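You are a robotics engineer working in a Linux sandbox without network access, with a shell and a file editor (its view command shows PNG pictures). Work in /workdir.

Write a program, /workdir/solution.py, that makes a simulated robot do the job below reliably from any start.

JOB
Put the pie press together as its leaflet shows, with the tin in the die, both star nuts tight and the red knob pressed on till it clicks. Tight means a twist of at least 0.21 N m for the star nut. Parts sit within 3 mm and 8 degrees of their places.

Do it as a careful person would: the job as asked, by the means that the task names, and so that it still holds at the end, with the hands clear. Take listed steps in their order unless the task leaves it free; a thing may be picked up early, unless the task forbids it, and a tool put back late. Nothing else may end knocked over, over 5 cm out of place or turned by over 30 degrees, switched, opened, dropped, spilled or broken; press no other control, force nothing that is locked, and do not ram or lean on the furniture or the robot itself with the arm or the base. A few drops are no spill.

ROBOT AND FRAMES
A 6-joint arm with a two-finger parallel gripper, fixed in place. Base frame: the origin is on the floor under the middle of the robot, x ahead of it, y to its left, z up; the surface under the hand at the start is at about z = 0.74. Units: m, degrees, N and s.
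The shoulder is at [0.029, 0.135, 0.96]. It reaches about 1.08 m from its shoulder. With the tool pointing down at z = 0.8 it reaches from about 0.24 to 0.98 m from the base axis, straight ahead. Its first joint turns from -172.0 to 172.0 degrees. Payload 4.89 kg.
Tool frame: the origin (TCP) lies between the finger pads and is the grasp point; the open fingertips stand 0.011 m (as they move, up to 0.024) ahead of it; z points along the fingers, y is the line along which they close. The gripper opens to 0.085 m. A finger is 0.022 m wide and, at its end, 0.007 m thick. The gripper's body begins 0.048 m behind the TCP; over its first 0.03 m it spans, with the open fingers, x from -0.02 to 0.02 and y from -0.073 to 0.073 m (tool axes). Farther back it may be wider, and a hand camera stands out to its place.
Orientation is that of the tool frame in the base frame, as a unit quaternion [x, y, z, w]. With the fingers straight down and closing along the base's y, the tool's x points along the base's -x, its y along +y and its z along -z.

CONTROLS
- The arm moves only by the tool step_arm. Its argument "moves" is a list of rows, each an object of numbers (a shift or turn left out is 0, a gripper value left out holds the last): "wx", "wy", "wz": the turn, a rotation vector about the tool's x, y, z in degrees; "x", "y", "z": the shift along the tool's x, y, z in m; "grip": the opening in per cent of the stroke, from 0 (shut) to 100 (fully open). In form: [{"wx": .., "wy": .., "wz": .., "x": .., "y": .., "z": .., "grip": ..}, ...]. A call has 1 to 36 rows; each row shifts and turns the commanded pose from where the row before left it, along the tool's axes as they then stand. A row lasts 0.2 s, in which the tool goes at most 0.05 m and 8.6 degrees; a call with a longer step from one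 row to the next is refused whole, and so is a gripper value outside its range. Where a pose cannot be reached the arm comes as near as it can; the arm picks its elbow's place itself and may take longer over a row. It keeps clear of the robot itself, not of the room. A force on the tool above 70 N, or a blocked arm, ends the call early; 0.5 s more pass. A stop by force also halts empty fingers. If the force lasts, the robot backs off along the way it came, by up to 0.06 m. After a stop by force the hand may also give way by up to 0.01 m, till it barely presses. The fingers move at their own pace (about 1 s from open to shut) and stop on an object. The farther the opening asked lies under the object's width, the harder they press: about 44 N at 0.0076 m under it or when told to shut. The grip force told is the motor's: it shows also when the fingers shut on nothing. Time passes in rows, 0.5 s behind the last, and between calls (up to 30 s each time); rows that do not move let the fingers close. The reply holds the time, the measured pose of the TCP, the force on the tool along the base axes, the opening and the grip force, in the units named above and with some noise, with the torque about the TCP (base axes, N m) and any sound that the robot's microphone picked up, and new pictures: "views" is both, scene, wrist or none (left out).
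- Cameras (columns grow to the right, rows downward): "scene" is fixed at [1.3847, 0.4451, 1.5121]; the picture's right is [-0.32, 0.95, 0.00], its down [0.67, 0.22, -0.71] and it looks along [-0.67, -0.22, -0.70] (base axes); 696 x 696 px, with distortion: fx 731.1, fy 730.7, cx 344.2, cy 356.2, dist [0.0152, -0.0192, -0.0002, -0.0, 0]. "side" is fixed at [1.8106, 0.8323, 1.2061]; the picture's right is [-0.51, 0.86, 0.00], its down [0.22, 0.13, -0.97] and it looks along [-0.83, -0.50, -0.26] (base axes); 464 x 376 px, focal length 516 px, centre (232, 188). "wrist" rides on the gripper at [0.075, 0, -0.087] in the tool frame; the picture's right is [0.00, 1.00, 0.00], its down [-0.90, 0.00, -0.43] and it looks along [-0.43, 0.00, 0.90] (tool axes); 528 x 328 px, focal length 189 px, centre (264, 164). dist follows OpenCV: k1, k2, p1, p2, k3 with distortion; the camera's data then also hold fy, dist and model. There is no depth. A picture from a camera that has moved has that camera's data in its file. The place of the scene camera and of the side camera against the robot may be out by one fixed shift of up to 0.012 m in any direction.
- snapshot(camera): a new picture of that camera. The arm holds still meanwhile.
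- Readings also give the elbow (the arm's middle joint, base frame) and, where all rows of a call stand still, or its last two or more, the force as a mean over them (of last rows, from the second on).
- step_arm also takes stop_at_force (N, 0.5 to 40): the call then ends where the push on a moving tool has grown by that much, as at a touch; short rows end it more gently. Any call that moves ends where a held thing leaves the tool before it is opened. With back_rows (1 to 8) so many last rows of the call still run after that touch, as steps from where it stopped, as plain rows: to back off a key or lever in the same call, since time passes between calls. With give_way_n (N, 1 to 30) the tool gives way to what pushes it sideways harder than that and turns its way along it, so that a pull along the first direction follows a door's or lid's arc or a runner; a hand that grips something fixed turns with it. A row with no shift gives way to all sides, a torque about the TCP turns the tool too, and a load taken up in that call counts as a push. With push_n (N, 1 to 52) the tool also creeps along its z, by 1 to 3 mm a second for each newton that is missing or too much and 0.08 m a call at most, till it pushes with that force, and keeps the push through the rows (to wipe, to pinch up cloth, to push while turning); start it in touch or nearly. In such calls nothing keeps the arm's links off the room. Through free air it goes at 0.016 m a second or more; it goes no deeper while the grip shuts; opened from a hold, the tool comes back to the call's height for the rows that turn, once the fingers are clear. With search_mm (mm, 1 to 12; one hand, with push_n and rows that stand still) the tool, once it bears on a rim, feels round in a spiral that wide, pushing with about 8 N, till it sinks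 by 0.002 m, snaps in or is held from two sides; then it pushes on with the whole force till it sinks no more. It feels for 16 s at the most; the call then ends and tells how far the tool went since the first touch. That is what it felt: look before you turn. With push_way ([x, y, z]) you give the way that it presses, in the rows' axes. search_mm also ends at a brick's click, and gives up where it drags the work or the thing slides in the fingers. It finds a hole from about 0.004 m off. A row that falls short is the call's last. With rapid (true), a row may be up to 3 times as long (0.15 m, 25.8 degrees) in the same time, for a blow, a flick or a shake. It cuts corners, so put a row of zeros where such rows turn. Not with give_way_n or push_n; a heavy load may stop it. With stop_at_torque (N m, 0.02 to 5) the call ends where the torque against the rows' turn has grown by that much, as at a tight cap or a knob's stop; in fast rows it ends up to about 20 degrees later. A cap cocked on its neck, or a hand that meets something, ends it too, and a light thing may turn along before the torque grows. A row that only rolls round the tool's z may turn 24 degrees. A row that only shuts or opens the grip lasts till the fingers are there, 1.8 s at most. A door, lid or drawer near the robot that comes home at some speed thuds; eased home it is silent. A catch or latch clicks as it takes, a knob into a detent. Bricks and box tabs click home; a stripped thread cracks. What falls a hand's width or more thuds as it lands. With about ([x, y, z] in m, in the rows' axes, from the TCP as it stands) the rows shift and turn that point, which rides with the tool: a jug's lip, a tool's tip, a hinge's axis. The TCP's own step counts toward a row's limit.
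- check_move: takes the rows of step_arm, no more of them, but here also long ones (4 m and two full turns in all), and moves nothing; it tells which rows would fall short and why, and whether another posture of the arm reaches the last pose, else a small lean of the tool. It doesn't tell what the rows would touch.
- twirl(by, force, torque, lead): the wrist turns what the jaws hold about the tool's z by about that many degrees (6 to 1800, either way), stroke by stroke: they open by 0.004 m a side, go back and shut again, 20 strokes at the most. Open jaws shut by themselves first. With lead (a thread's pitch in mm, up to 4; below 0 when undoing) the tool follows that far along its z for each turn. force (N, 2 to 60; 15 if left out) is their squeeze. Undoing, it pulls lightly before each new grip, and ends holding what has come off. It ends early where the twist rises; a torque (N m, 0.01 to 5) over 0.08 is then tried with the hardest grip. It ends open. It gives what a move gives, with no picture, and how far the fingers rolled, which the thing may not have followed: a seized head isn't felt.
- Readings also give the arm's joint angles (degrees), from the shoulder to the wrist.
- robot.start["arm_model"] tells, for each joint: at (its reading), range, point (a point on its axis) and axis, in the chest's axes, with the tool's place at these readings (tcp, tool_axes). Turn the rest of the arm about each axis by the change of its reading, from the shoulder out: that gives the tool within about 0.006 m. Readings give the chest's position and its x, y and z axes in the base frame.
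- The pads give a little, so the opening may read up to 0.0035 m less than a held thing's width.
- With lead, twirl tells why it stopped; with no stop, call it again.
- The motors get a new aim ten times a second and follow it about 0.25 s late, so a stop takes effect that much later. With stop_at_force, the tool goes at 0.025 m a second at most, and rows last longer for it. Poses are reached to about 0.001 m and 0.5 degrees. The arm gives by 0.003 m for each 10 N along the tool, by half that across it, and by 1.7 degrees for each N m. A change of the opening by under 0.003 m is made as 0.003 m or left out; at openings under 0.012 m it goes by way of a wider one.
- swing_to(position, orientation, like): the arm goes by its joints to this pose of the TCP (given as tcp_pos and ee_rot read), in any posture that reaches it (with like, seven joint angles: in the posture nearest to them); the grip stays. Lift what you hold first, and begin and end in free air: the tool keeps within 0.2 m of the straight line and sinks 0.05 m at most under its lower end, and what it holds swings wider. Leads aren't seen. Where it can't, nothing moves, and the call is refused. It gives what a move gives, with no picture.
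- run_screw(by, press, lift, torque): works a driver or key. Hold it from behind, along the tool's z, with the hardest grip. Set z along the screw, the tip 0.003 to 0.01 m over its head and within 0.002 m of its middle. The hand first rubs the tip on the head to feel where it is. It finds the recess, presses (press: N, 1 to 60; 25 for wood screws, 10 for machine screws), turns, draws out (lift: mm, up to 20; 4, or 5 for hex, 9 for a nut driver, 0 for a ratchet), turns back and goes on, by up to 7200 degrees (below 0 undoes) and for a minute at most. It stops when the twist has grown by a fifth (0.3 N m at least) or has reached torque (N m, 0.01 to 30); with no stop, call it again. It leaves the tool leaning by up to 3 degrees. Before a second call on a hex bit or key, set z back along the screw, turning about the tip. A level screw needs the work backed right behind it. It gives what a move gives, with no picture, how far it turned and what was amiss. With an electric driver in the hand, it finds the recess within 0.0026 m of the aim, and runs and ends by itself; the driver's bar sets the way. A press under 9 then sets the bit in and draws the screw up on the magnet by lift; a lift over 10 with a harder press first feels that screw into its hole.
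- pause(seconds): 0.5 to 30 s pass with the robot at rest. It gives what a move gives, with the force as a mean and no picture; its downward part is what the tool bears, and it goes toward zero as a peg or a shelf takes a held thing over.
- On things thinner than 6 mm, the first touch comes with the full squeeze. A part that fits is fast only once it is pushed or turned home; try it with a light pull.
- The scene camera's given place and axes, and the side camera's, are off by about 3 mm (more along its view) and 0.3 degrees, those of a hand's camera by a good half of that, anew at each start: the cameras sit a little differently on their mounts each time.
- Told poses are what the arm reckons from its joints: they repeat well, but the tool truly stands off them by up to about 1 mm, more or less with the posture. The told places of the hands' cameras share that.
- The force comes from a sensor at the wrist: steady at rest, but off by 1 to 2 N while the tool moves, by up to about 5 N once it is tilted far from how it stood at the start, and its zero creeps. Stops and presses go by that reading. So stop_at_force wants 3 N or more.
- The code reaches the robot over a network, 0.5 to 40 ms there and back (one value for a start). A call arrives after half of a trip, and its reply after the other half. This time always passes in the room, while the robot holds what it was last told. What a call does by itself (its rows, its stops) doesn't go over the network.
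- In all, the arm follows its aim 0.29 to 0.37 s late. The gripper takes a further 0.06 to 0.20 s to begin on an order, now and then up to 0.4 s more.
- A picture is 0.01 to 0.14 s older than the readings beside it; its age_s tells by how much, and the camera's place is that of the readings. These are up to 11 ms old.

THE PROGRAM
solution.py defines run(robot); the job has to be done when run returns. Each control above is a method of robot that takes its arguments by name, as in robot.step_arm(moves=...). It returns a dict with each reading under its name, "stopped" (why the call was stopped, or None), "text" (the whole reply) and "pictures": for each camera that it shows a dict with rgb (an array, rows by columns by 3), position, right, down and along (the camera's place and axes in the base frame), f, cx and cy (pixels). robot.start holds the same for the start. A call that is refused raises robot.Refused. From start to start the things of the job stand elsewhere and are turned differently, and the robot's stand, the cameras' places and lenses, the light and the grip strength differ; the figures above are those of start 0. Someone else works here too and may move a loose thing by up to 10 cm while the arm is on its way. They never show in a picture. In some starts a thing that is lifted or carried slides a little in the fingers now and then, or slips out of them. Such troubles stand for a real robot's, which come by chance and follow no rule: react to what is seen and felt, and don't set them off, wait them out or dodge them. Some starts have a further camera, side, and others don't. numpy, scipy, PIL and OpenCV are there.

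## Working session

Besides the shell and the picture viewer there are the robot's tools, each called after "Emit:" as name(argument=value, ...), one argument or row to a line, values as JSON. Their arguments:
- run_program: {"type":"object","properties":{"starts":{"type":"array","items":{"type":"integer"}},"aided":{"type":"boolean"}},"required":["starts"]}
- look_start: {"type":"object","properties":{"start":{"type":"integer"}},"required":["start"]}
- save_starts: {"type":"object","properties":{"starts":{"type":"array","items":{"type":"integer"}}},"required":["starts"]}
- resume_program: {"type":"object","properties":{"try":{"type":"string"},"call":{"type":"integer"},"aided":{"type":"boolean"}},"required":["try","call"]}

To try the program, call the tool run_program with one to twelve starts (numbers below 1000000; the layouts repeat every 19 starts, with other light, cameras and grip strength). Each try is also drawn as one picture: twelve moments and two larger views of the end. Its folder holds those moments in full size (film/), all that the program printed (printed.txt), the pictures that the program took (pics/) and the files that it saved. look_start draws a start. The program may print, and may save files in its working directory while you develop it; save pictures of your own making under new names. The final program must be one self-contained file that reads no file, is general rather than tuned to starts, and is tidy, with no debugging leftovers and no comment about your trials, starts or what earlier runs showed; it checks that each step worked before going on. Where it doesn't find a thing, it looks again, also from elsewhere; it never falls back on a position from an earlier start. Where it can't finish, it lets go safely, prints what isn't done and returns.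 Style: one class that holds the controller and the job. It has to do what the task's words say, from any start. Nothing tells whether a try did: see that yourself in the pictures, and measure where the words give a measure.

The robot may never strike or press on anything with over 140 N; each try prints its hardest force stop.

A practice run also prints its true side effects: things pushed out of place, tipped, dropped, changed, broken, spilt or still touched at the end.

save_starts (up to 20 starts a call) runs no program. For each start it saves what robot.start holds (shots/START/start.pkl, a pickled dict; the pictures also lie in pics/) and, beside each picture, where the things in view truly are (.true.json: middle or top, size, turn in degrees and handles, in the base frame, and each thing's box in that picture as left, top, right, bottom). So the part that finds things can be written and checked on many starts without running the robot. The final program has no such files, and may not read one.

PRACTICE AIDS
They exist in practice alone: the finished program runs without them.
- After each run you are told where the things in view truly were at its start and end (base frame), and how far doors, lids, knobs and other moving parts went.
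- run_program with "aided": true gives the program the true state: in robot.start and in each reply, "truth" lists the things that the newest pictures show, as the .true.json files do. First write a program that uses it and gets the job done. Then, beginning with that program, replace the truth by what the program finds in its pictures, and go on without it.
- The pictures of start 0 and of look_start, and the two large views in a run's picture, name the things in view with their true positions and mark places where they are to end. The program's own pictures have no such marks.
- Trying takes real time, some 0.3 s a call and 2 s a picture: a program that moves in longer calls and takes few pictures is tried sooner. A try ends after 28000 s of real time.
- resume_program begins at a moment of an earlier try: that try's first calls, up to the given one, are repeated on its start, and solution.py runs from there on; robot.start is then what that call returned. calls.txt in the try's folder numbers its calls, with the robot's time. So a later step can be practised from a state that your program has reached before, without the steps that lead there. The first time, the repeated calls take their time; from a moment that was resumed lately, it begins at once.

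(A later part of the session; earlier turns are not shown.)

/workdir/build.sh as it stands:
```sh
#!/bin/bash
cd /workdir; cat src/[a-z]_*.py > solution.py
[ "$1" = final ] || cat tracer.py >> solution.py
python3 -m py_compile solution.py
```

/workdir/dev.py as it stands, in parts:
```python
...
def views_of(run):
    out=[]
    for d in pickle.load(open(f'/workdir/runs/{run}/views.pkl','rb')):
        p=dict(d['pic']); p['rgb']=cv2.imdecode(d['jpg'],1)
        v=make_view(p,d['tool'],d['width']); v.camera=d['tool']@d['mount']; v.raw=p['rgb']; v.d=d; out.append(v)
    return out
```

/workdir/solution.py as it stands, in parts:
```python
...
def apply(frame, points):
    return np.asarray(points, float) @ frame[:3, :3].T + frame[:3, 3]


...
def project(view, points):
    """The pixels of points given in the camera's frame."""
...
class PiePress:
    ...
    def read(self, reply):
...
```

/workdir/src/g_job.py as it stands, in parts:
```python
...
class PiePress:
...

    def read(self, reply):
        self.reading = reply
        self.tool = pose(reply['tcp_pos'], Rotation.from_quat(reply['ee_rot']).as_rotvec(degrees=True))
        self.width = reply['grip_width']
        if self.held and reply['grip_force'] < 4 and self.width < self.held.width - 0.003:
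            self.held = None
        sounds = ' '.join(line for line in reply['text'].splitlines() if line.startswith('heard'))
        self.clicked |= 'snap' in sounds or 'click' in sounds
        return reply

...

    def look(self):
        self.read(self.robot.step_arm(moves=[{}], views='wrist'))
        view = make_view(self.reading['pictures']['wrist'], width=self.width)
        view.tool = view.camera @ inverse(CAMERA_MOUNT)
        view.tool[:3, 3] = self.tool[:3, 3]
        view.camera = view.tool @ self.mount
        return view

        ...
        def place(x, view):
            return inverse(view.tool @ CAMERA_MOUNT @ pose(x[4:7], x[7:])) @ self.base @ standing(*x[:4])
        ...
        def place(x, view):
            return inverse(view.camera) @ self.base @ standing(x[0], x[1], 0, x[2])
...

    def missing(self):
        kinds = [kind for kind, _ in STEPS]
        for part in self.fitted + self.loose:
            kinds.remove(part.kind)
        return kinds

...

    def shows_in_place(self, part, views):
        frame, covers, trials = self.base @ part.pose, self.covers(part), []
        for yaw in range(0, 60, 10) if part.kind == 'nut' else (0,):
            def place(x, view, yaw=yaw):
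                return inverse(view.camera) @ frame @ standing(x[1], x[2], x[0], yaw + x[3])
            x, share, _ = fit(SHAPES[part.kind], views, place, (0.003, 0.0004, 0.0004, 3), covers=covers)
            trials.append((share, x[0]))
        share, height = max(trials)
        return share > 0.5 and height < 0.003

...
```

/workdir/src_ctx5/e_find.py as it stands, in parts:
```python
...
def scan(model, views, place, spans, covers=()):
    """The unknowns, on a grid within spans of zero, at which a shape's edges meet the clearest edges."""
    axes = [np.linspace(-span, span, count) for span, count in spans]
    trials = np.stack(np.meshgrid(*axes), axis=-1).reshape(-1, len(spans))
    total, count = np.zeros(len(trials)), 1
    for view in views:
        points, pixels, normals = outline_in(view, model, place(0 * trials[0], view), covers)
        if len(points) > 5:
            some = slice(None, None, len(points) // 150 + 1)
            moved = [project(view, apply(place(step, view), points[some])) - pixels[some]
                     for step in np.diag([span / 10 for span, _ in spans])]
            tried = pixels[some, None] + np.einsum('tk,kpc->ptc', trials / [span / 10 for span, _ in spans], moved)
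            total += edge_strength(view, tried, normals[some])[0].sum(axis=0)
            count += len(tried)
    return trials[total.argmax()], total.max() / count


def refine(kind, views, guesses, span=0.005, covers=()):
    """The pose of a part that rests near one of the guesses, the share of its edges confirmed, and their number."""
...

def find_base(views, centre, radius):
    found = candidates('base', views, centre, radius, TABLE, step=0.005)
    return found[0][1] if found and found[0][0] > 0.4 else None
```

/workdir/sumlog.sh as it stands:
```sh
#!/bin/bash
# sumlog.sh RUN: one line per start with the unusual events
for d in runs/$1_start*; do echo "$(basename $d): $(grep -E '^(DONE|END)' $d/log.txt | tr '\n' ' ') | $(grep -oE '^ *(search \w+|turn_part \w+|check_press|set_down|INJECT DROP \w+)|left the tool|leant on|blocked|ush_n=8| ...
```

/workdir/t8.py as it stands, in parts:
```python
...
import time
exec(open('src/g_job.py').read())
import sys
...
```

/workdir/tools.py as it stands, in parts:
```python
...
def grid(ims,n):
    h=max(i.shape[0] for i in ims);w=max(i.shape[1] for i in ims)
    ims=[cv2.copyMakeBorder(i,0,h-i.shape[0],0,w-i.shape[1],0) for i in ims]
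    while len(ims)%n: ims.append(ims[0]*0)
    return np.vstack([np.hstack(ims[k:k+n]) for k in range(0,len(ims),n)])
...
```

Emit:
run_program(
  starts=[52,53,54,55,56,57],
  aided=true,
)

```text
start 52: the program ran to its end; ended at 747 s after 377 calls; force stops 0; side effects: none; picture: runs/022_start52/film.png
truly, at the start (base frame, m): pie press base middle [0.684, 0.126, 0.81], turned -11.0 degrees; bottom die middle [0.976, -0.006, 0.758], turned 93.0 degrees; party pie tin middle [0.867, 0.074, 0.751], turned -61.0 degrees; crimping plate middle [0.775, 0.273, 0.756], turned 161.0 degrees; top punch middle [0.376, -0.016, 0.802], turned 60.0 degrees; crosshead middle [0.473, 0.227, 0.748], turned 73.0 degrees; guide bush middle [0.612, 0.253, 0.751], turned -84.0 degrees; stop collar middle [0.367, 0.154, 0.746], turned 94.0 degrees; spacer sleeve middle [0.901, 0.18, 0.761], turned 126.0 degrees; spacer sleeve middle [0.595, -0.009, 0.761], turned -41.0 degrees; star nut middle [0.446, 0.046, 0.748], turned -30.0 degrees; star nut middle [0.554, 0.248, 0.748], turned 146.0 degrees; palm knob middle [0.524, 0.072, 0.757], turned 13.0 degrees; pie press leaflet middle [0.644, -0.162, 0.873], turned -174.0 degrees; plate rest middle [0.775, 0.273, 0.746], turned 161.0 degrees
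truly, at the end (base frame, m): pie press base middle [0.684, 0.126, 0.81], turned -11.0 degrees; bottom die middle [0.685, 0.126, 0.777], turned 179.0 degrees; party pie tin middle [0.685, 0.127, 0.784], turned -74.0 degrees; crimping plate middle [0.684, 0.126, 0.799], turned 169.0 degrees; top punch middle [0.685, 0.127, 0.837], turned 124.0 degrees; crosshead middle [0.684, 0.127, 0.854], turned -11.0 degrees; guide bush middle [0.685, 0.126, 0.861], turned 159.0 degrees; stop collar middle [0.685, 0.126, 0.878], turned 83.0 degrees; spacer sleeve middle [0.614, 0.14, 0.824], turned 130.0 degrees; spacer sleeve middle [0.755, 0.112, 0.824], turned -23.0 degrees; star nut middle [0.755, 0.112, 0.87], turned -76.0 degrees; star nut middle [0.613, 0.141, 0.87], turned 94.0 degrees; palm knob middle [0.685, 0.127, 0.904], turned 31.0 degrees; plate rest middle [0.775, 0.273, 0.746], turned 161.0 degrees; pie press leaflet middle [0.644, -0.162, 0.873], turned -174.0 degrees; white pastry box lid flap middle [0.962, 0.185, 0.741], turned to 0.0 degrees (shut 90.0, open 0.0)
truly, parts that move: white pastry box lid flap turns from 90 (shut) to 0 (open) degrees: 0 at the start, 0 to 0 on the way, 0 at the end; white pastry box lid turns from 90 (shut) to 0 (open) degrees: 0 at the start, 0 to 0 on the way, 0 at the end; white pastry box left lid wing turns from 90 (shut) to 0 (open) degrees: 0 at the start, 0 to 0 on the way, 0 at the end; white pastry box right lid wing turns from 90 (shut) to 0 (open) degrees: 0 at the start, 0 to 0 on the way, 0 at the end
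The pie press is put together: both nuts bore 0.39 N m or more, and the knob clicked.

start 53: the program ran to its end; ended at 776 s after 378 calls; force stops 0; side effects: none; picture: runs/022_start53/film.png
truly, at the start (base frame, m): pie press base middle [0.686, 0.171, 0.81], turned 175.0 degrees; bottom die middle [0.912, 0.231, 0.758], turned 136.0 degrees; party pie tin middle [0.961, 0.097, 0.751], turned 22.0 degrees; crimping plate middle [0.821, 0.347, 0.756], turned 166.0 degrees; top punch middle [0.532, 0.215, 0.802], turned -54.0 degrees; crosshead middle [0.576, 0.346, 0.748], turned 177.0 degrees; guide bush middle [0.493, 0.04, 0.751], turned 60.0 degrees; stop collar middle [0.76, 0.005, 0.746], turned 103.0 degrees; spacer sleeve middle [0.831, 0.234, 0.761], turned -68.0 degrees; spacer sleeve middle [0.84, 0.157, 0.761], turned 31.0 degrees; star nut middle [0.501, 0.132, 0.748], turned 38.0 degrees; star nut middle [0.603, 0.264, 0.748], turned 81.0 degrees; palm knob middle [0.687, 0.063, 0.757], turned 123.0 degrees; pie press leaflet middle [0.729, -0.139, 0.873], turned 176.0 degrees
truly, at the end (base frame, m): pie press base middle [0.686, 0.171, 0.81], turned 175.0 degrees; bottom die middle [0.687, 0.171, 0.777], turned 176.0 degrees; party pie tin middle [0.687, 0.171, 0.784], turned 17.0 degrees; crimping plate middle [0.687, 0.171, 0.799], turned 175.0 degrees; top punch middle [0.686, 0.171, 0.837], turned -59.0 degrees; crosshead middle [0.686, 0.171, 0.854], turned 175.0 degrees; guide bush middle [0.687, 0.171, 0.861], turned -20.0 degrees; stop collar middle [0.687, 0.171, 0.878], turned 22.0 degrees; spacer sleeve middle [0.758, 0.165, 0.824], turned -59.0 degrees; spacer sleeve middle [0.615, 0.177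, 0.824], turned 43.0 degrees; star nut middle [0.758, 0.165, 0.87], turned 3.0 degrees; star nut middle [0.615, 0.177, 0.87], turned 117.0 degrees; palm knob middle [0.686, 0.171, 0.904], turned 133.0 degrees; plate rest middle [0.821, 0.347, 0.746], turned 166.0 degrees; pie press leaflet middle [0.729, -0.139, 0.873], turned 176.0 degrees; white pastry box lid flap middle [1.012, 0.235, 0.741], turned to 0.0 degrees (shut 90.0, open 0.0)
truly, parts that move: white pastry box lid flap turns from 90 (shut) to 0 (open) degrees: 0 at the start, 0 to 0 on the way, 0 at the end; white pastry box lid turns from 90 (shut) to 0 (open) degrees: 0 at the start, 0 to 0 on the way, 0 at the end; white pastry box left lid wing turns from 90 (shut) to 0 (open) degrees: 0 at the start, 0 to 0 on the way, 0 at the end; white pastry box right lid wing turns from 90 (shut) to 0 (open) degrees: 0 at the start, 0 to 0 on the way, 0 at the end
The pie press is put together: both nuts bore 0.39 N m or more, and the knob clicked.

start 54: the program ran to its end; ended at 1154 s after 518 calls; force stops 0; side effects: none; picture: runs/022_start54/film.png
truly, at the start (base frame, m): pie press base middle [0.616, 0.123, 0.81], turned -92.0 degrees; bottom die middle [0.842, 0.155, 0.758], turned -103.0 degrees; party pie tin middle [0.764, -0.012, 0.751], turned -18.0 degrees; crimping plate middle [0.723, 0.308, 0.756], turned -178.0 degrees; top punch middle [0.584, -0.04, 0.802], turned -65.0 degrees; crosshead middle [0.524, 0.286, 0.748], turned 166.0 degrees; guide bush middle [0.73, 0.187, 0.751], turned 24.0 degrees; stop collar middle [0.469, 0.084, 0.746], turned 38.0 degrees; spacer sleeve middle [0.95, -0.051, 0.761], turned 101.0 degrees; spacer sleeve middle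 [0.756, 0.131, 0.761], turned -93.0 degrees; star nut middle [0.504, 0.186, 0.748], turned -25.0 degrees; star nut middle [0.442, -0.021, 0.748], turned 30.0 degrees; palm knob middle [0.807, 0.081, 0.757], turned 90.0 degrees
truly, at the end (base frame, m): pie press base middle [0.616, 0.123, 0.81], turned -92.0 degrees; bottom die middle [0.616, 0.123, 0.777], turned -60.0 degrees; party pie tin middle [0.617, 0.123, 0.784], turned 38.0 degrees; crimping plate middle [0.616, 0.124, 0.799], turned -92.0 degrees; top punch middle [0.616, 0.123, 0.837], turned -57.0 degrees; crosshead middle [0.617, 0.123, 0.854], turned -92.0 degrees; guide bush middle [0.617, 0.123, 0.861], turned 67.0 degrees; stop collar middle [0.617, 0.123, 0.878], turned 35.0 degrees; spacer sleeve middle [0.619, 0.196, 0.824], turned 142.0 degrees; spacer sleeve middle [0.614, 0.052, 0.824], turned -141.0 degrees; star nut middle [0.618, 0.195, 0.87], turned 168.0 degrees; star nut middle [0.614, 0.051, 0.87], turned -8.0 degrees; palm knob middle [0.616, 0.123, 0.904], turned 81.0 degrees; plate rest middle [0.723, 0.308, 0.746], turned -178.0 degrees; pie press leaflet middle [0.684, -0.193, 0.873], turned 176.0 degrees
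truly, parts that move: white pastry box lid flap turns from 90 (shut) to 0 (open) degrees: 0 at the start, 0 to 0 on the way, 0 at the end; white pastry box lid turns from 90 (shut) to 0 (open) degrees: 0 at the start, 0 to 0 on the way, 0 at the end; white pastry box right lid wing turns from 90 (shut) to 0 (open) degrees: 0 at the start, 0 to 0 on the way, 0 at the end; white pastry box left lid wing turns from 90 (shut) to 0 (open) degrees: 0 at the start, 0 to 0 on the way, 0 at the end
The pie press is put together: both nuts bore 0.41 N m or more, and the knob clicked.

start 55: the program ran to its end; ended at 894 s after 435 calls; force stops 0; side effects: none; picture: runs/022_start55/film.png
truly, at the start (base frame, m): pie press base middle [0.742, 0.171, 0.81], turned 179.0 degrees; bottom die middle [0.968, 0.268, 0.758], turned 16.0 degrees; party pie tin middle [0.781, 0.06, 0.751], turned -56.0 degrees; crimping plate middle [0.799, 0.354, 0.756], turned -175.0 degrees; top punch middle [0.685, 0.056, 0.802], turned -146.0 degrees; crosshead middle [0.585, 0.247, 0.748], turned -93.0 degrees; guide bush middle [0.517, 0.303, 0.751], turned 107.0 degrees; stop collar middle [0.516, 0.188, 0.746], turned -149.0 degrees; spacer sleeve middle [0.828, 0.277, 0.761], turned 160.0 degrees; spacer sleeve middle [0.954, 0.086, 0.761], turned -148.0 degrees; star nut middle [0.673, 0.284, 0.748], turned -167.0 degrees; star nut middle [0.589, 0.075, 0.748], turned -154.0 degrees; palm knob middle [0.9, 0.084, 0.757], turned 96.0 degrees; pie press leaflet middle [0.813, -0.109, 0.873], turned -179.0 degrees
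truly, at the end (base frame, m): pie press base middle [0.742, 0.171, 0.81], turned 179.0 degrees; bottom die middle [0.742, 0.171, 0.777], turned 50.0 degrees; party pie tin middle [0.742, 0.171, 0.784], turned -26.0 degrees; crimping plate middle [0.743, 0.171, 0.799], turned 179.0 degrees; top punch middle [0.743, 0.171, 0.837], turned -147.0 degrees; crosshead middle [0.742, 0.171, 0.854], turned 180.0 degrees; guide bush middle [0.743, 0.171, 0.861], turned 162.0 degrees; stop collar middle [0.743, 0.171, 0.878], turned 93.0 degrees; spacer sleeve middle [0.67, 0.171, 0.824], turned 143.0 degrees; spacer sleeve middle [0.813, 0.17, 0.824], turned -149.0 degrees; star nut middle [0.814, 0.17, 0.87], turned 163.0 degrees; star nut middle [0.67, 0.172, 0.87], turned 146.0 degrees; palm knob middle [0.743, 0.171, 0.904], turned 96.0 degrees; plate rest middle [0.799, 0.353, 0.746], turned -175.0 degrees; pie press leaflet middle [0.813, -0.109, 0.873], turned -179.0 degrees; white pastry box lid flap middle [1.062, 0.235, 0.741], turned to 0.0 degrees (shut 90.0, open 0.0)
truly, parts that move: white pastry box lid flap turns from 90 (shut) to 0 (open) degrees: 0 at the start, 0 to 0 on the way, 0 at the end; white pastry box lid turns from 90 (shut) to 0 (open) degrees: 0 at the start, 0 to 0 on the way, 0 at the end; white pastry box right lid wing turns from 90 (shut) to 0 (open) degrees: 0 at the start, 0 to 0 on the way, 0 at the end; white pastry box left lid wing turns from 90 (shut) to 0 (open) degrees: 0 at the start, 0 to 0 on the way, 0 at the end
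The pie press is put together: both nuts bore 0.35 N m or more, and the knob clicked.

start 56: the program ran to its end; ended at 748 s after 390 calls; force stops 0; side effects: none; picture: runs/022_start56/film.png
truly, at the start (base frame, m): pie press base middle [0.611, 0.106, 0.81], turned 179.0 degrees; bottom die middle [0.871, 0.157, 0.758], turned 82.0 degrees; party pie tin middle [0.947, -0.051, 0.751], turned -5.0 degrees; crimping plate middle [0.806, 0.298, 0.756], turned 166.0 degrees; top punch middle [0.794, 0.082, 0.802], turned 74.0 degrees; crosshead middle [0.506, 0.29, 0.748], turned 180.0 degrees; guide bush middle [0.525, 0.341, 0.751], turned 161.0 degrees; stop collar middle [0.559, 0.205, 0.746], turned 99.0 degrees; spacer sleeve middle [0.792, -0.009, 0.761], turned 88.0 degrees; spacer sleeve middle [0.745, 0.171, 0.761], turned 50.0 degrees; star nut middle [0.498, 0.227, 0.748], turned 70.0 degrees; star nut middle [0.437, 0.097, 0.748], turned -65.0 degrees; palm knob middle [0.475, 0.009, 0.757], turned 36.0 degrees
truly, at the end (base frame, m): pie press base middle [0.611, 0.106, 0.81], turned 179.0 degrees; bottom die middle [0.612, 0.107, 0.777], turned 26.0 degrees; party pie tin middle [0.612, 0.107, 0.784], turned 55.0 degrees; crimping plate middle [0.612, 0.107, 0.799], turned 179.0 degrees; top punch middle [0.612, 0.106, 0.837], turned 73.0 degrees; crosshead middle [0.612, 0.106, 0.854], turned 179.0 degrees; guide bush middle [0.612, 0.106, 0.861], turned 71.0 degrees; stop collar middle [0.612, 0.106, 0.878], turned -171.0 degrees; spacer sleeve middle [0.683, 0.105, 0.824], turned 104.0 degrees; spacer sleeve middle [0.54, 0.108, 0.824], turned 51.0 degrees; star nut middle [0.683, 0.105, 0.87], turned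 35.0 degrees; star nut middle [0.539, 0.108, 0.87], turned -112.0 degrees; palm knob middle [0.612, 0.106, 0.904], turned 51.0 degrees; pie press leaflet middle [0.638, -0.166, 0.873], turned -179.0 degrees; plate rest middle [0.806, 0.298, 0.746], turned 166.0 degrees
truly, parts that move: white pastry box lid flap turns from 90 (shut) to 0 (open) degrees: 0 at the start, 0 to 0 on the way, 0 at the end; white pastry box lid turns from 90 (shut) to 0 (open) degrees: 0 at the start, 0 to 0 on the way, 0 at the end; white pastry box left lid wing turns from 90 (shut) to 0 (open) degrees: 0 at the start, 0 to 0 on the way, 0 at the end; white pastry box right lid wing turns from 90 (shut) to 0 (open) degrees: 0 at the start, 0 to 0 on the way, 0 at the end
The pie press is put together: both nuts bore 0.35 N m or more, and the knob clicked.

start 57: the program ran to its end; ended at 782 s after 385 calls; force stops 0; side effects: none; picture: runs/022_start57/film.png
truly, at the start (base frame, m): pie press base middle [0.721, 0.183, 0.81], turned 180.0 degrees; bottom die middle [0.892, 0.14, 0.758], turned 63.0 degrees; party pie tin middle [1.021, 0.079, 0.751], turned -23.0 degrees; crimping plate middle [0.933, 0.305, 0.756], turned 169.0 degrees; top punch middle [0.651, 0.037, 0.802], turned -112.0 degrees; crosshead middle [0.646, 0.37, 0.748], turned -177.0 degrees; guide bush middle [0.508, 0.004, 0.751], turned 119.0 degrees; stop collar middle [0.581, 0.269, 0.746], turned -45.0 degrees; spacer sleeve middle [0.93, 0.057, 0.761], turned 63.0 degrees; spacer sleeve middle [0.959, 0.219, 0.761], turned -143.0 degrees; star nut middle [0.797, 0.293, 0.748], turned 10.0 degrees; star nut middle [0.514, 0.214, 0.748], turned 7.0 degrees; palm knob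 middle [0.787, 0.029, 0.757], turned -135.0 degrees
truly, at the end (base frame, m): pie press base middle [0.72, 0.183, 0.81], turned 180.0 degrees; bottom die middle [0.721, 0.183, 0.777], turned 93.0 degrees; party pie tin middle [0.721, 0.183, 0.784], turned 38.0 degrees; crimping plate middle [0.721, 0.183, 0.799], turned 180.0 degrees; top punch middle [0.721, 0.183, 0.837], turned -98.0 degrees; crosshead middle [0.721, 0.183, 0.854], turned 180.0 degrees; guide bush middle [0.721, 0.183, 0.861], turned -135.0 degrees; stop collar middle [0.721, 0.184, 0.878], turned -60.0 degrees; spacer sleeve middle [0.649, 0.183, 0.824], turned 65.0 degrees; spacer sleeve middle [0.793, 0.183, 0.824], turned -151.0 degrees; star nut middle [0.792, 0.183, 0.87], turned -23.0 degrees; star nut middle [0.648, 0.183, 0.87], turned -96.0 degrees; palm knob middle [0.721, 0.183, 0.904], turned -121.0 degrees; pie press leaflet middle [0.773, -0.127, 0.873], turned 179.0 degrees; plate rest middle [0.933, 0.305, 0.746], turned 169.0 degrees
truly, parts that move: white pastry box lid flap turns from 90 (shut) to 0 (open) degrees: 0 at the start, 0 to 0 on the way, 0 at the end; white pastry box lid turns from 90 (shut) to 0 (open) degrees: 0 at the start, 0 to 0 on the way, 0 at the end; white pastry box left lid wing turns from 90 (shut) to 0 (open) degrees: 0 at the start, 0 to 0 on the way, 0 at the end; white pastry box right lid wing turns from 90 (shut) to 0 (open) degrees: 0 at the start, 0 to 0 on the way, 0 at the end
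The pie press is put together: both nuts bore 0.35 N m or more, and the knob clicked.
```

```bash
cd /workdir; ./sumlog.sh 022; grep -hE 'heard' runs/022_start*/log.txt runs/019_start*/log.txt | grep -oE 'heard: .*' | sort | uniq -c; grep -nE 'fit_part|set_down|check_press|left the tool|search |turn_part' runs/022_start54/log.txt | cut -c1-110
```

```text
022_start52: DONE fitted 12 tight 0.39 clicked True END real 1233 s  |  ush_n=8, | nuts   0.13  0.18  0.31  0.41  0.39
022_start53: DONE fitted 12 tight 0.39 clicked True END real 1242 s  |  search sleeve, | nuts   0.11  0.18  0.42  0.39
022_start54: DONE fitted 12 tight 0.41 clicked True END real 1650 s  |  left the tool, search nut, check_press, turn_part nut, set_down, search nut, left the tool, search nut, check_press, turn_part nut, set_down, search nut, | nuts   0.14  0.2  0.26  0.41  0.43
022_start55: DONE fitted 12 tight 0.35 clicked True END real 1295 s  |  left the tool, search bush, check_press, left the tool, search collar, check_press, | nuts   0.1  0.16  0.32  0.35  0.43
022_start56: DONE fitted 12 tight 0.35 clicked True END real 1229 s  |  left the tool, search bush, | nuts   0.09  0.16  0.32  0.35  0.39
022_start57: DONE fitted 12 tight 0.35 clicked True END real 1272 s  |  search tin, ush_n=8, | nuts   0.12  0.12  0.31  0.4  0.35
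     18 heard: snap
      1 heard: thud | stopped in row 10: the held thing left the tool; the commanded pose is now the measured one
      1 heard: thud | stopped in row 12: the held thing left the tool; the commanded pose is now the measured one
      1 heard: thud | stopped in row 13: the held thing left the tool; the commanded pose is now the measured one
      2 heard: thud | stopped in row 16: the held thing left the tool; the commanded pose is now the measured one
      1 heard: thud | stopped in row 18: the held thing left the tool; the commanded pose is now the measured one
      1 heard: thud | stopped in row 5: the held thing left the tool; the commanded pose is now the measured one
      1 heard: thud | stopped in row 6: the held thing left the tool; the commanded pose is now the measured one
      2 heard: thud | stopped in row 9: the held thing left the tool; the commanded pose is now the measured one
46:fit_part die 0
80:fit_part tin 0
114:fit_part plate 0
157:fit_part punch 0
191:fit_part sleeve 72
227:fit_part sleeve -72
262:fit_part crosshead 0
300:fit_part bush 0
335:fit_part nut 72
354:   #172 t363 st10 <601.0 193.4 939.9 h-1.0 l0.1> F(0.2 0.5 -0.2) M(-0.09 0.04 -0.01) w25.9 g0 heard: thud 
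381: search nut
403: check_press 
425: turn_part nut
442:  set_down <911.0 12.4 765.9 h-60.0 l40.0>
449: search nut
489:   #231 t524 st17 <629.1 188.8 939.3 h-1.9 l0.2> F(-0.2 1.0 -0.9) M(-0.13 -0.03 -0.01) w25.9 g0 heard: thu
516: search nut
607: check_press 
629: turn_part nut
646:  set_down <794.5 203.1 767.1 h0.0 l20.0>
653: search nut
714:fit_part nut -72
959:fit_part collar 0
993:fit_part knob 0
```

```bash
cd /workdir && sed -n '516,607p' runs/022_start54/log.txt | grep -E 'examine|identify|= ' | cut -c1-150; sed -n '516,607p' runs/022_start54/log.txt | grep -E 'candidates' | head -12 | cut -c1-170
```

```text
  examine nut [0.6164, 0.1231, 0.7396] 0.12
  identify nut -> (0.3776 <683.2 153.3 739.6 y6.2 t0.0>)
  identify nut -> (0.3551 <681.4 158.1 754.9 y-91.3 t90.0>)
  identify nut -> (0.4394 <681.1 151.2 766.9 y-91.6 t90.0>)
  identify nut -> (0.3862 <686.4 152.9 764.4 h7.0 l16.1>)
  identify nut -> (0.4857 <630.8 120.1 812.3 y91.2 t93.8>)
  identify nut -> (0.4044 <630.1 124.3 809.1 h-15.5 l5.6>)
  identify nut -> (0.51 <647.7 125.4 831.2 y-95.6 t86.5>)
  examine nut [0.6829, 0.1527, 0.7475] 0.04
  identify nut -> (0.6188 <677.0 154.0 744.8 y12.8 t36.3>)
  identify nut -> (0.4152 <684.8 155.9 755.4 h-118.0 l0.0>)
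 = True
  candidates nut -> ((0.4141 <841.9 378.6 739.6 y-0.1 t0.0>) (0.2185 <663.7 -47.0 739.6 y11.1 t0.0>) (0.2168 <621.3 28.9 739.6 y39.0 t0.0>))
  candidates nut -> ((0.4867 <606.8 33.2 754.9 y8.5 t90.0>) (0.4095 <550.5 150.4 754.9 y90.4 t90.0>) (0.247 <659.8 -43.0 754.9 y27.4 t90.0>))
  candidates nut -> ((0.3111 <671.8 -54.3 755.4 h-30.5 l0.0>) (0.2502 <625.7 22.0 755.4 h-9.4 l0.0>) (0.1946 <627.5 -150.5 755.4 h-19.9 l0.0>))
  candidates nut -> ((0.8447 <442.5 -21.0 739.6 y30.3 t0.0>) (0.2123 <393.0 -57.6 739.6 y30.1 t0.0>) (0.2113 <392.8 289.8 739.6 y39.4 t0.0>))
  candidates nut -> ((0.6051 <437.9 -22.7 754.9 y29.7 t90.0>) (0.247 <659.8 -43.0 754.9 y27.4 t90.0>) (0.2392 <622.4 -147.7 754.9 y75.9 t90.0>))
  candidates nut -> ((0.5769 <438.3 -24.0 755.4 h-30.2 l0.0>) (0.1979 <432.7 369.9 755.4 h-50.3 l0.0>) (0.1946 <627.5 -150.5 755.4 h-19.9 l0.0>))
  candidates nut -> ((0.8447 <442.5 -21.0 739.6 y30.3 t0.0>) (0.2938 <682.9 152.7 739.6 y7.5 t0.0>) (0.2196 <928.5 378.2 739.6 y-0.3 t0.0>))
  candidates nut -> ((0.6051 <437.9 -22.7 754.9 y29.7 t90.0>) (0.247 <659.8 -43.0 754.9 y27.4 t90.0>) (0.2392 <622.4 -147.7 754.9 y75.9 t90.0>))
  candidates nut -> ((0.5769 <438.3 -24.0 755.4 h-30.2 l0.0>) (0.2489 <685.2 151.8 755.4 h9.0 l0.0>) (0.1946 <627.5 -150.5 755.4 h-19.9 l0.0>))
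  candidates nut -> ((0.3778 <683.6 153.9 739.6 y2.5 t0.0>))
  candidates nut -> ((0.3132 <684.3 157.1 755.4 h0.2 l0.0>))
  candidates nut -> ((0.4402 <681.1 151.5 766.9 y-91.8 t90.0>))
```

```bash
cd /workdir && ./build.sh final && python3 - <<'EOF'
import ast,re,collections
s=open('solution.py').read(); t=ast.parse(s)
names=collections.Counter(n.id for n in ast.walk(t) if isinstance(n,ast.Name) and isinstance(n.ctx,ast.Load))
attrs=collections.Counter(n.attr for n in ast.walk(t) if isinstance(n,ast.Attribute) and isinstance(n.ctx,ast.Load))
for n in t.body:
    if isinstance(n,ast.FunctionDef) and not names[n.name]: print('unused fn',n.name)
    if isinstance(n,ast.Assign):
        for x in ast.walk(n.targets[0]):
            if isinstance(x,ast.Name) and not names[x.id]: print('unused const',x.id)
    if isinstance(n,ast.ClassDef):
        for m in n.body:
            if isinstance(m,ast.FunctionDef) and not attrs[m.name]: print('unused method',m.name)
for f in ast.walk(t):
    if isinstance(f,ast.FunctionDef):
        used={n.id for n in ast.walk(f) if isinstance(n,ast.Name) and isinstance(n.ctx,ast.Load)}
        for a in f.args.args:
            if a.arg not in used and a.arg not in('self','_'): print('unused arg',f.name,a.arg)
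        for n in ast.walk(f):
            if isinstance(n,ast.Name) and isinstance(n.ctx,ast.Store) and n.id not in used and n.id!='_': print('unused var',f.name,n.id)
for n in ast.walk(t):
    if isinstance(n,ast.Attribute) and isinstance(n.ctx,ast.Store) and not attrs[n.attr]: print('unused attr',n.attr)
print([ (i+1,len(l)) for i,l in enumerate(s.split('\n')) if len(l)>120], len(s.split('\n')))
print(re.findall(r'.*(?:open\(|print\(|truth|start \d|trial|run \d).*',s))
EOF
```

```text
unused method __init__
[] 1435
['def footprint(model, frame, step):', '    trials = np.stack(np.meshgrid(*axes), axis=-1).reshape(-1, len(spans))', '    total, count = np.zeros(len(trials)), 1', '        points, pixels, normals = outline_in(view, model, place(0 * trials[0], view), covers)', "            tried = pixels[some, None] + np.einsum('tk,kpc->ptc', trials / [span / 10 for span, _ in spans], moved)", '    return trials[total.argmax()], total.max() / count', '        trials = [(*scan(model, views, placer(start), spans, covers), start) for start in starts]', '        x, _, start = max(trials, key=lambda trial: trial[1])', '    scores = np.array([cv2.filter2D(image, -1, footprint(SHAPES[kind], pose(turn=(0, 0, yaw)) @ lie, step))', '    def is_open(self, spot):', '                if (merit > least and self.is_open(frame[:3, 3]) and not self.is_known(kind, frame)', '        frame, covers, trials = self.base @ part.pose, self.covers(part), []', '            trials.append((share, x[0]))', '        share, height = max(trials)', "            print(f'The pie press is put together: both nuts bore {self.twist:.2f} N m or more, and the knob clicked.')", '            print(f\'Stopped: {trouble}. Not done: {", ".join(undone)}.\')']
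```

```bash
cd /workdir && python3 - <<'EOF'
def edit(p,pairs):
    s=open(p).read()
    for a,b in pairs:
        assert s.count(a)==1,(s.count(a),a)
        s=s.replace(a,b)
    open(p,'w').write(s)
edit('src/e_find.py',[
("""    trials = np.stack(np.meshgrid(*axes), axis=-1).reshape(-1, len(spans))
    total, count = np.zeros(len(trials)), 1
""","""    grid = np.stack(np.meshgrid(*axes), axis=-1).reshape(-1, len(spans))
    nudges = np.array([span / 10 for span, _ in spans])
    total, count = np.zeros(len(grid)), 1
"""),
("place(0 * trials[0], view)","place(0 * nudges, view)"),
("""            moved = [project(view, apply(place(step, view), points[some])) - pixels[some]
                     for step in np.diag([span / 10 for span, _ in spans])]
            tried = pixels[some, None] + np.einsum('tk,kpc->ptc', trials / [span / 10 for span, _ in spans], moved)
""","""            flows = [project(view, apply(place(step, view), points[some])) - pixels[some] for step in np.diag(nudges)]
            tried = pixels[some, None] + np.einsum('tk,kpc->ptc', grid / nudges, flows)
"""),
("return trials[total.argmax()]","return grid[total.argmax()]"),
("        trials = [(*scan(","        scans = [(*scan("),
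("max(trials, key=lambda trial: trial[1])","max(scans, key=lambda item: item[1])"),
("def find_base(views, centre, radius):\n","def find_base(views, centre, radius):\n    \"\"\"The pose of the press's base, or None.\"\"\"\n"),
])
edit('src/g_job.py',[
("frame, covers, trials =","frame, covers, fits ="),
("trials.append((share","fits.append((share"),
("= max(trials)","= max(fits)"),
("""    def shows_in_place(self, part, views):
""","""    def shows_in_place(self, part, views):
        \"\"\"Whether the views show a part at its pose on the press, and no more than 3 mm too high.\"\"\"
"""),
("""    def missing(self):
""","""    def missing(self):
        \"\"\"The kinds of the parts whose whereabouts are not known.\"\"\"
"""),
("""    def look(self):
""","""    def look(self):
        \"\"\"A view from the wrist camera.\"\"\"
"""),
("""    def read(self, reply):
""","""    def read(self, reply):
        \"\"\"Takes in a reply: the tool's pose, whether a held part has slipped out, and what was heard.\"\"\"
"""),
])
EOF
./build.sh final && awk 'length>120{print FNR": "length}' solution.py; grep -c tracer solution.py; python3 t28.py 2>&1 | tail -1; python3 - <<'EOF'
import os; os.chdir('/workdir')
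from dev import *
V=views_of('022_start52'); th=V[12].d['things']
print([(k,round(refine(k,V[:9],[f])[1],2)) for k,f in th[1:6]])
EOF
```

```text
0
[('collar', np.float64(0.62)), ('sleeve', np.float64(0.54)), ('knob', np.float64(0.57)), ('bush', np.float64(0.54)), ('nut', np.float64(0.53))]
```

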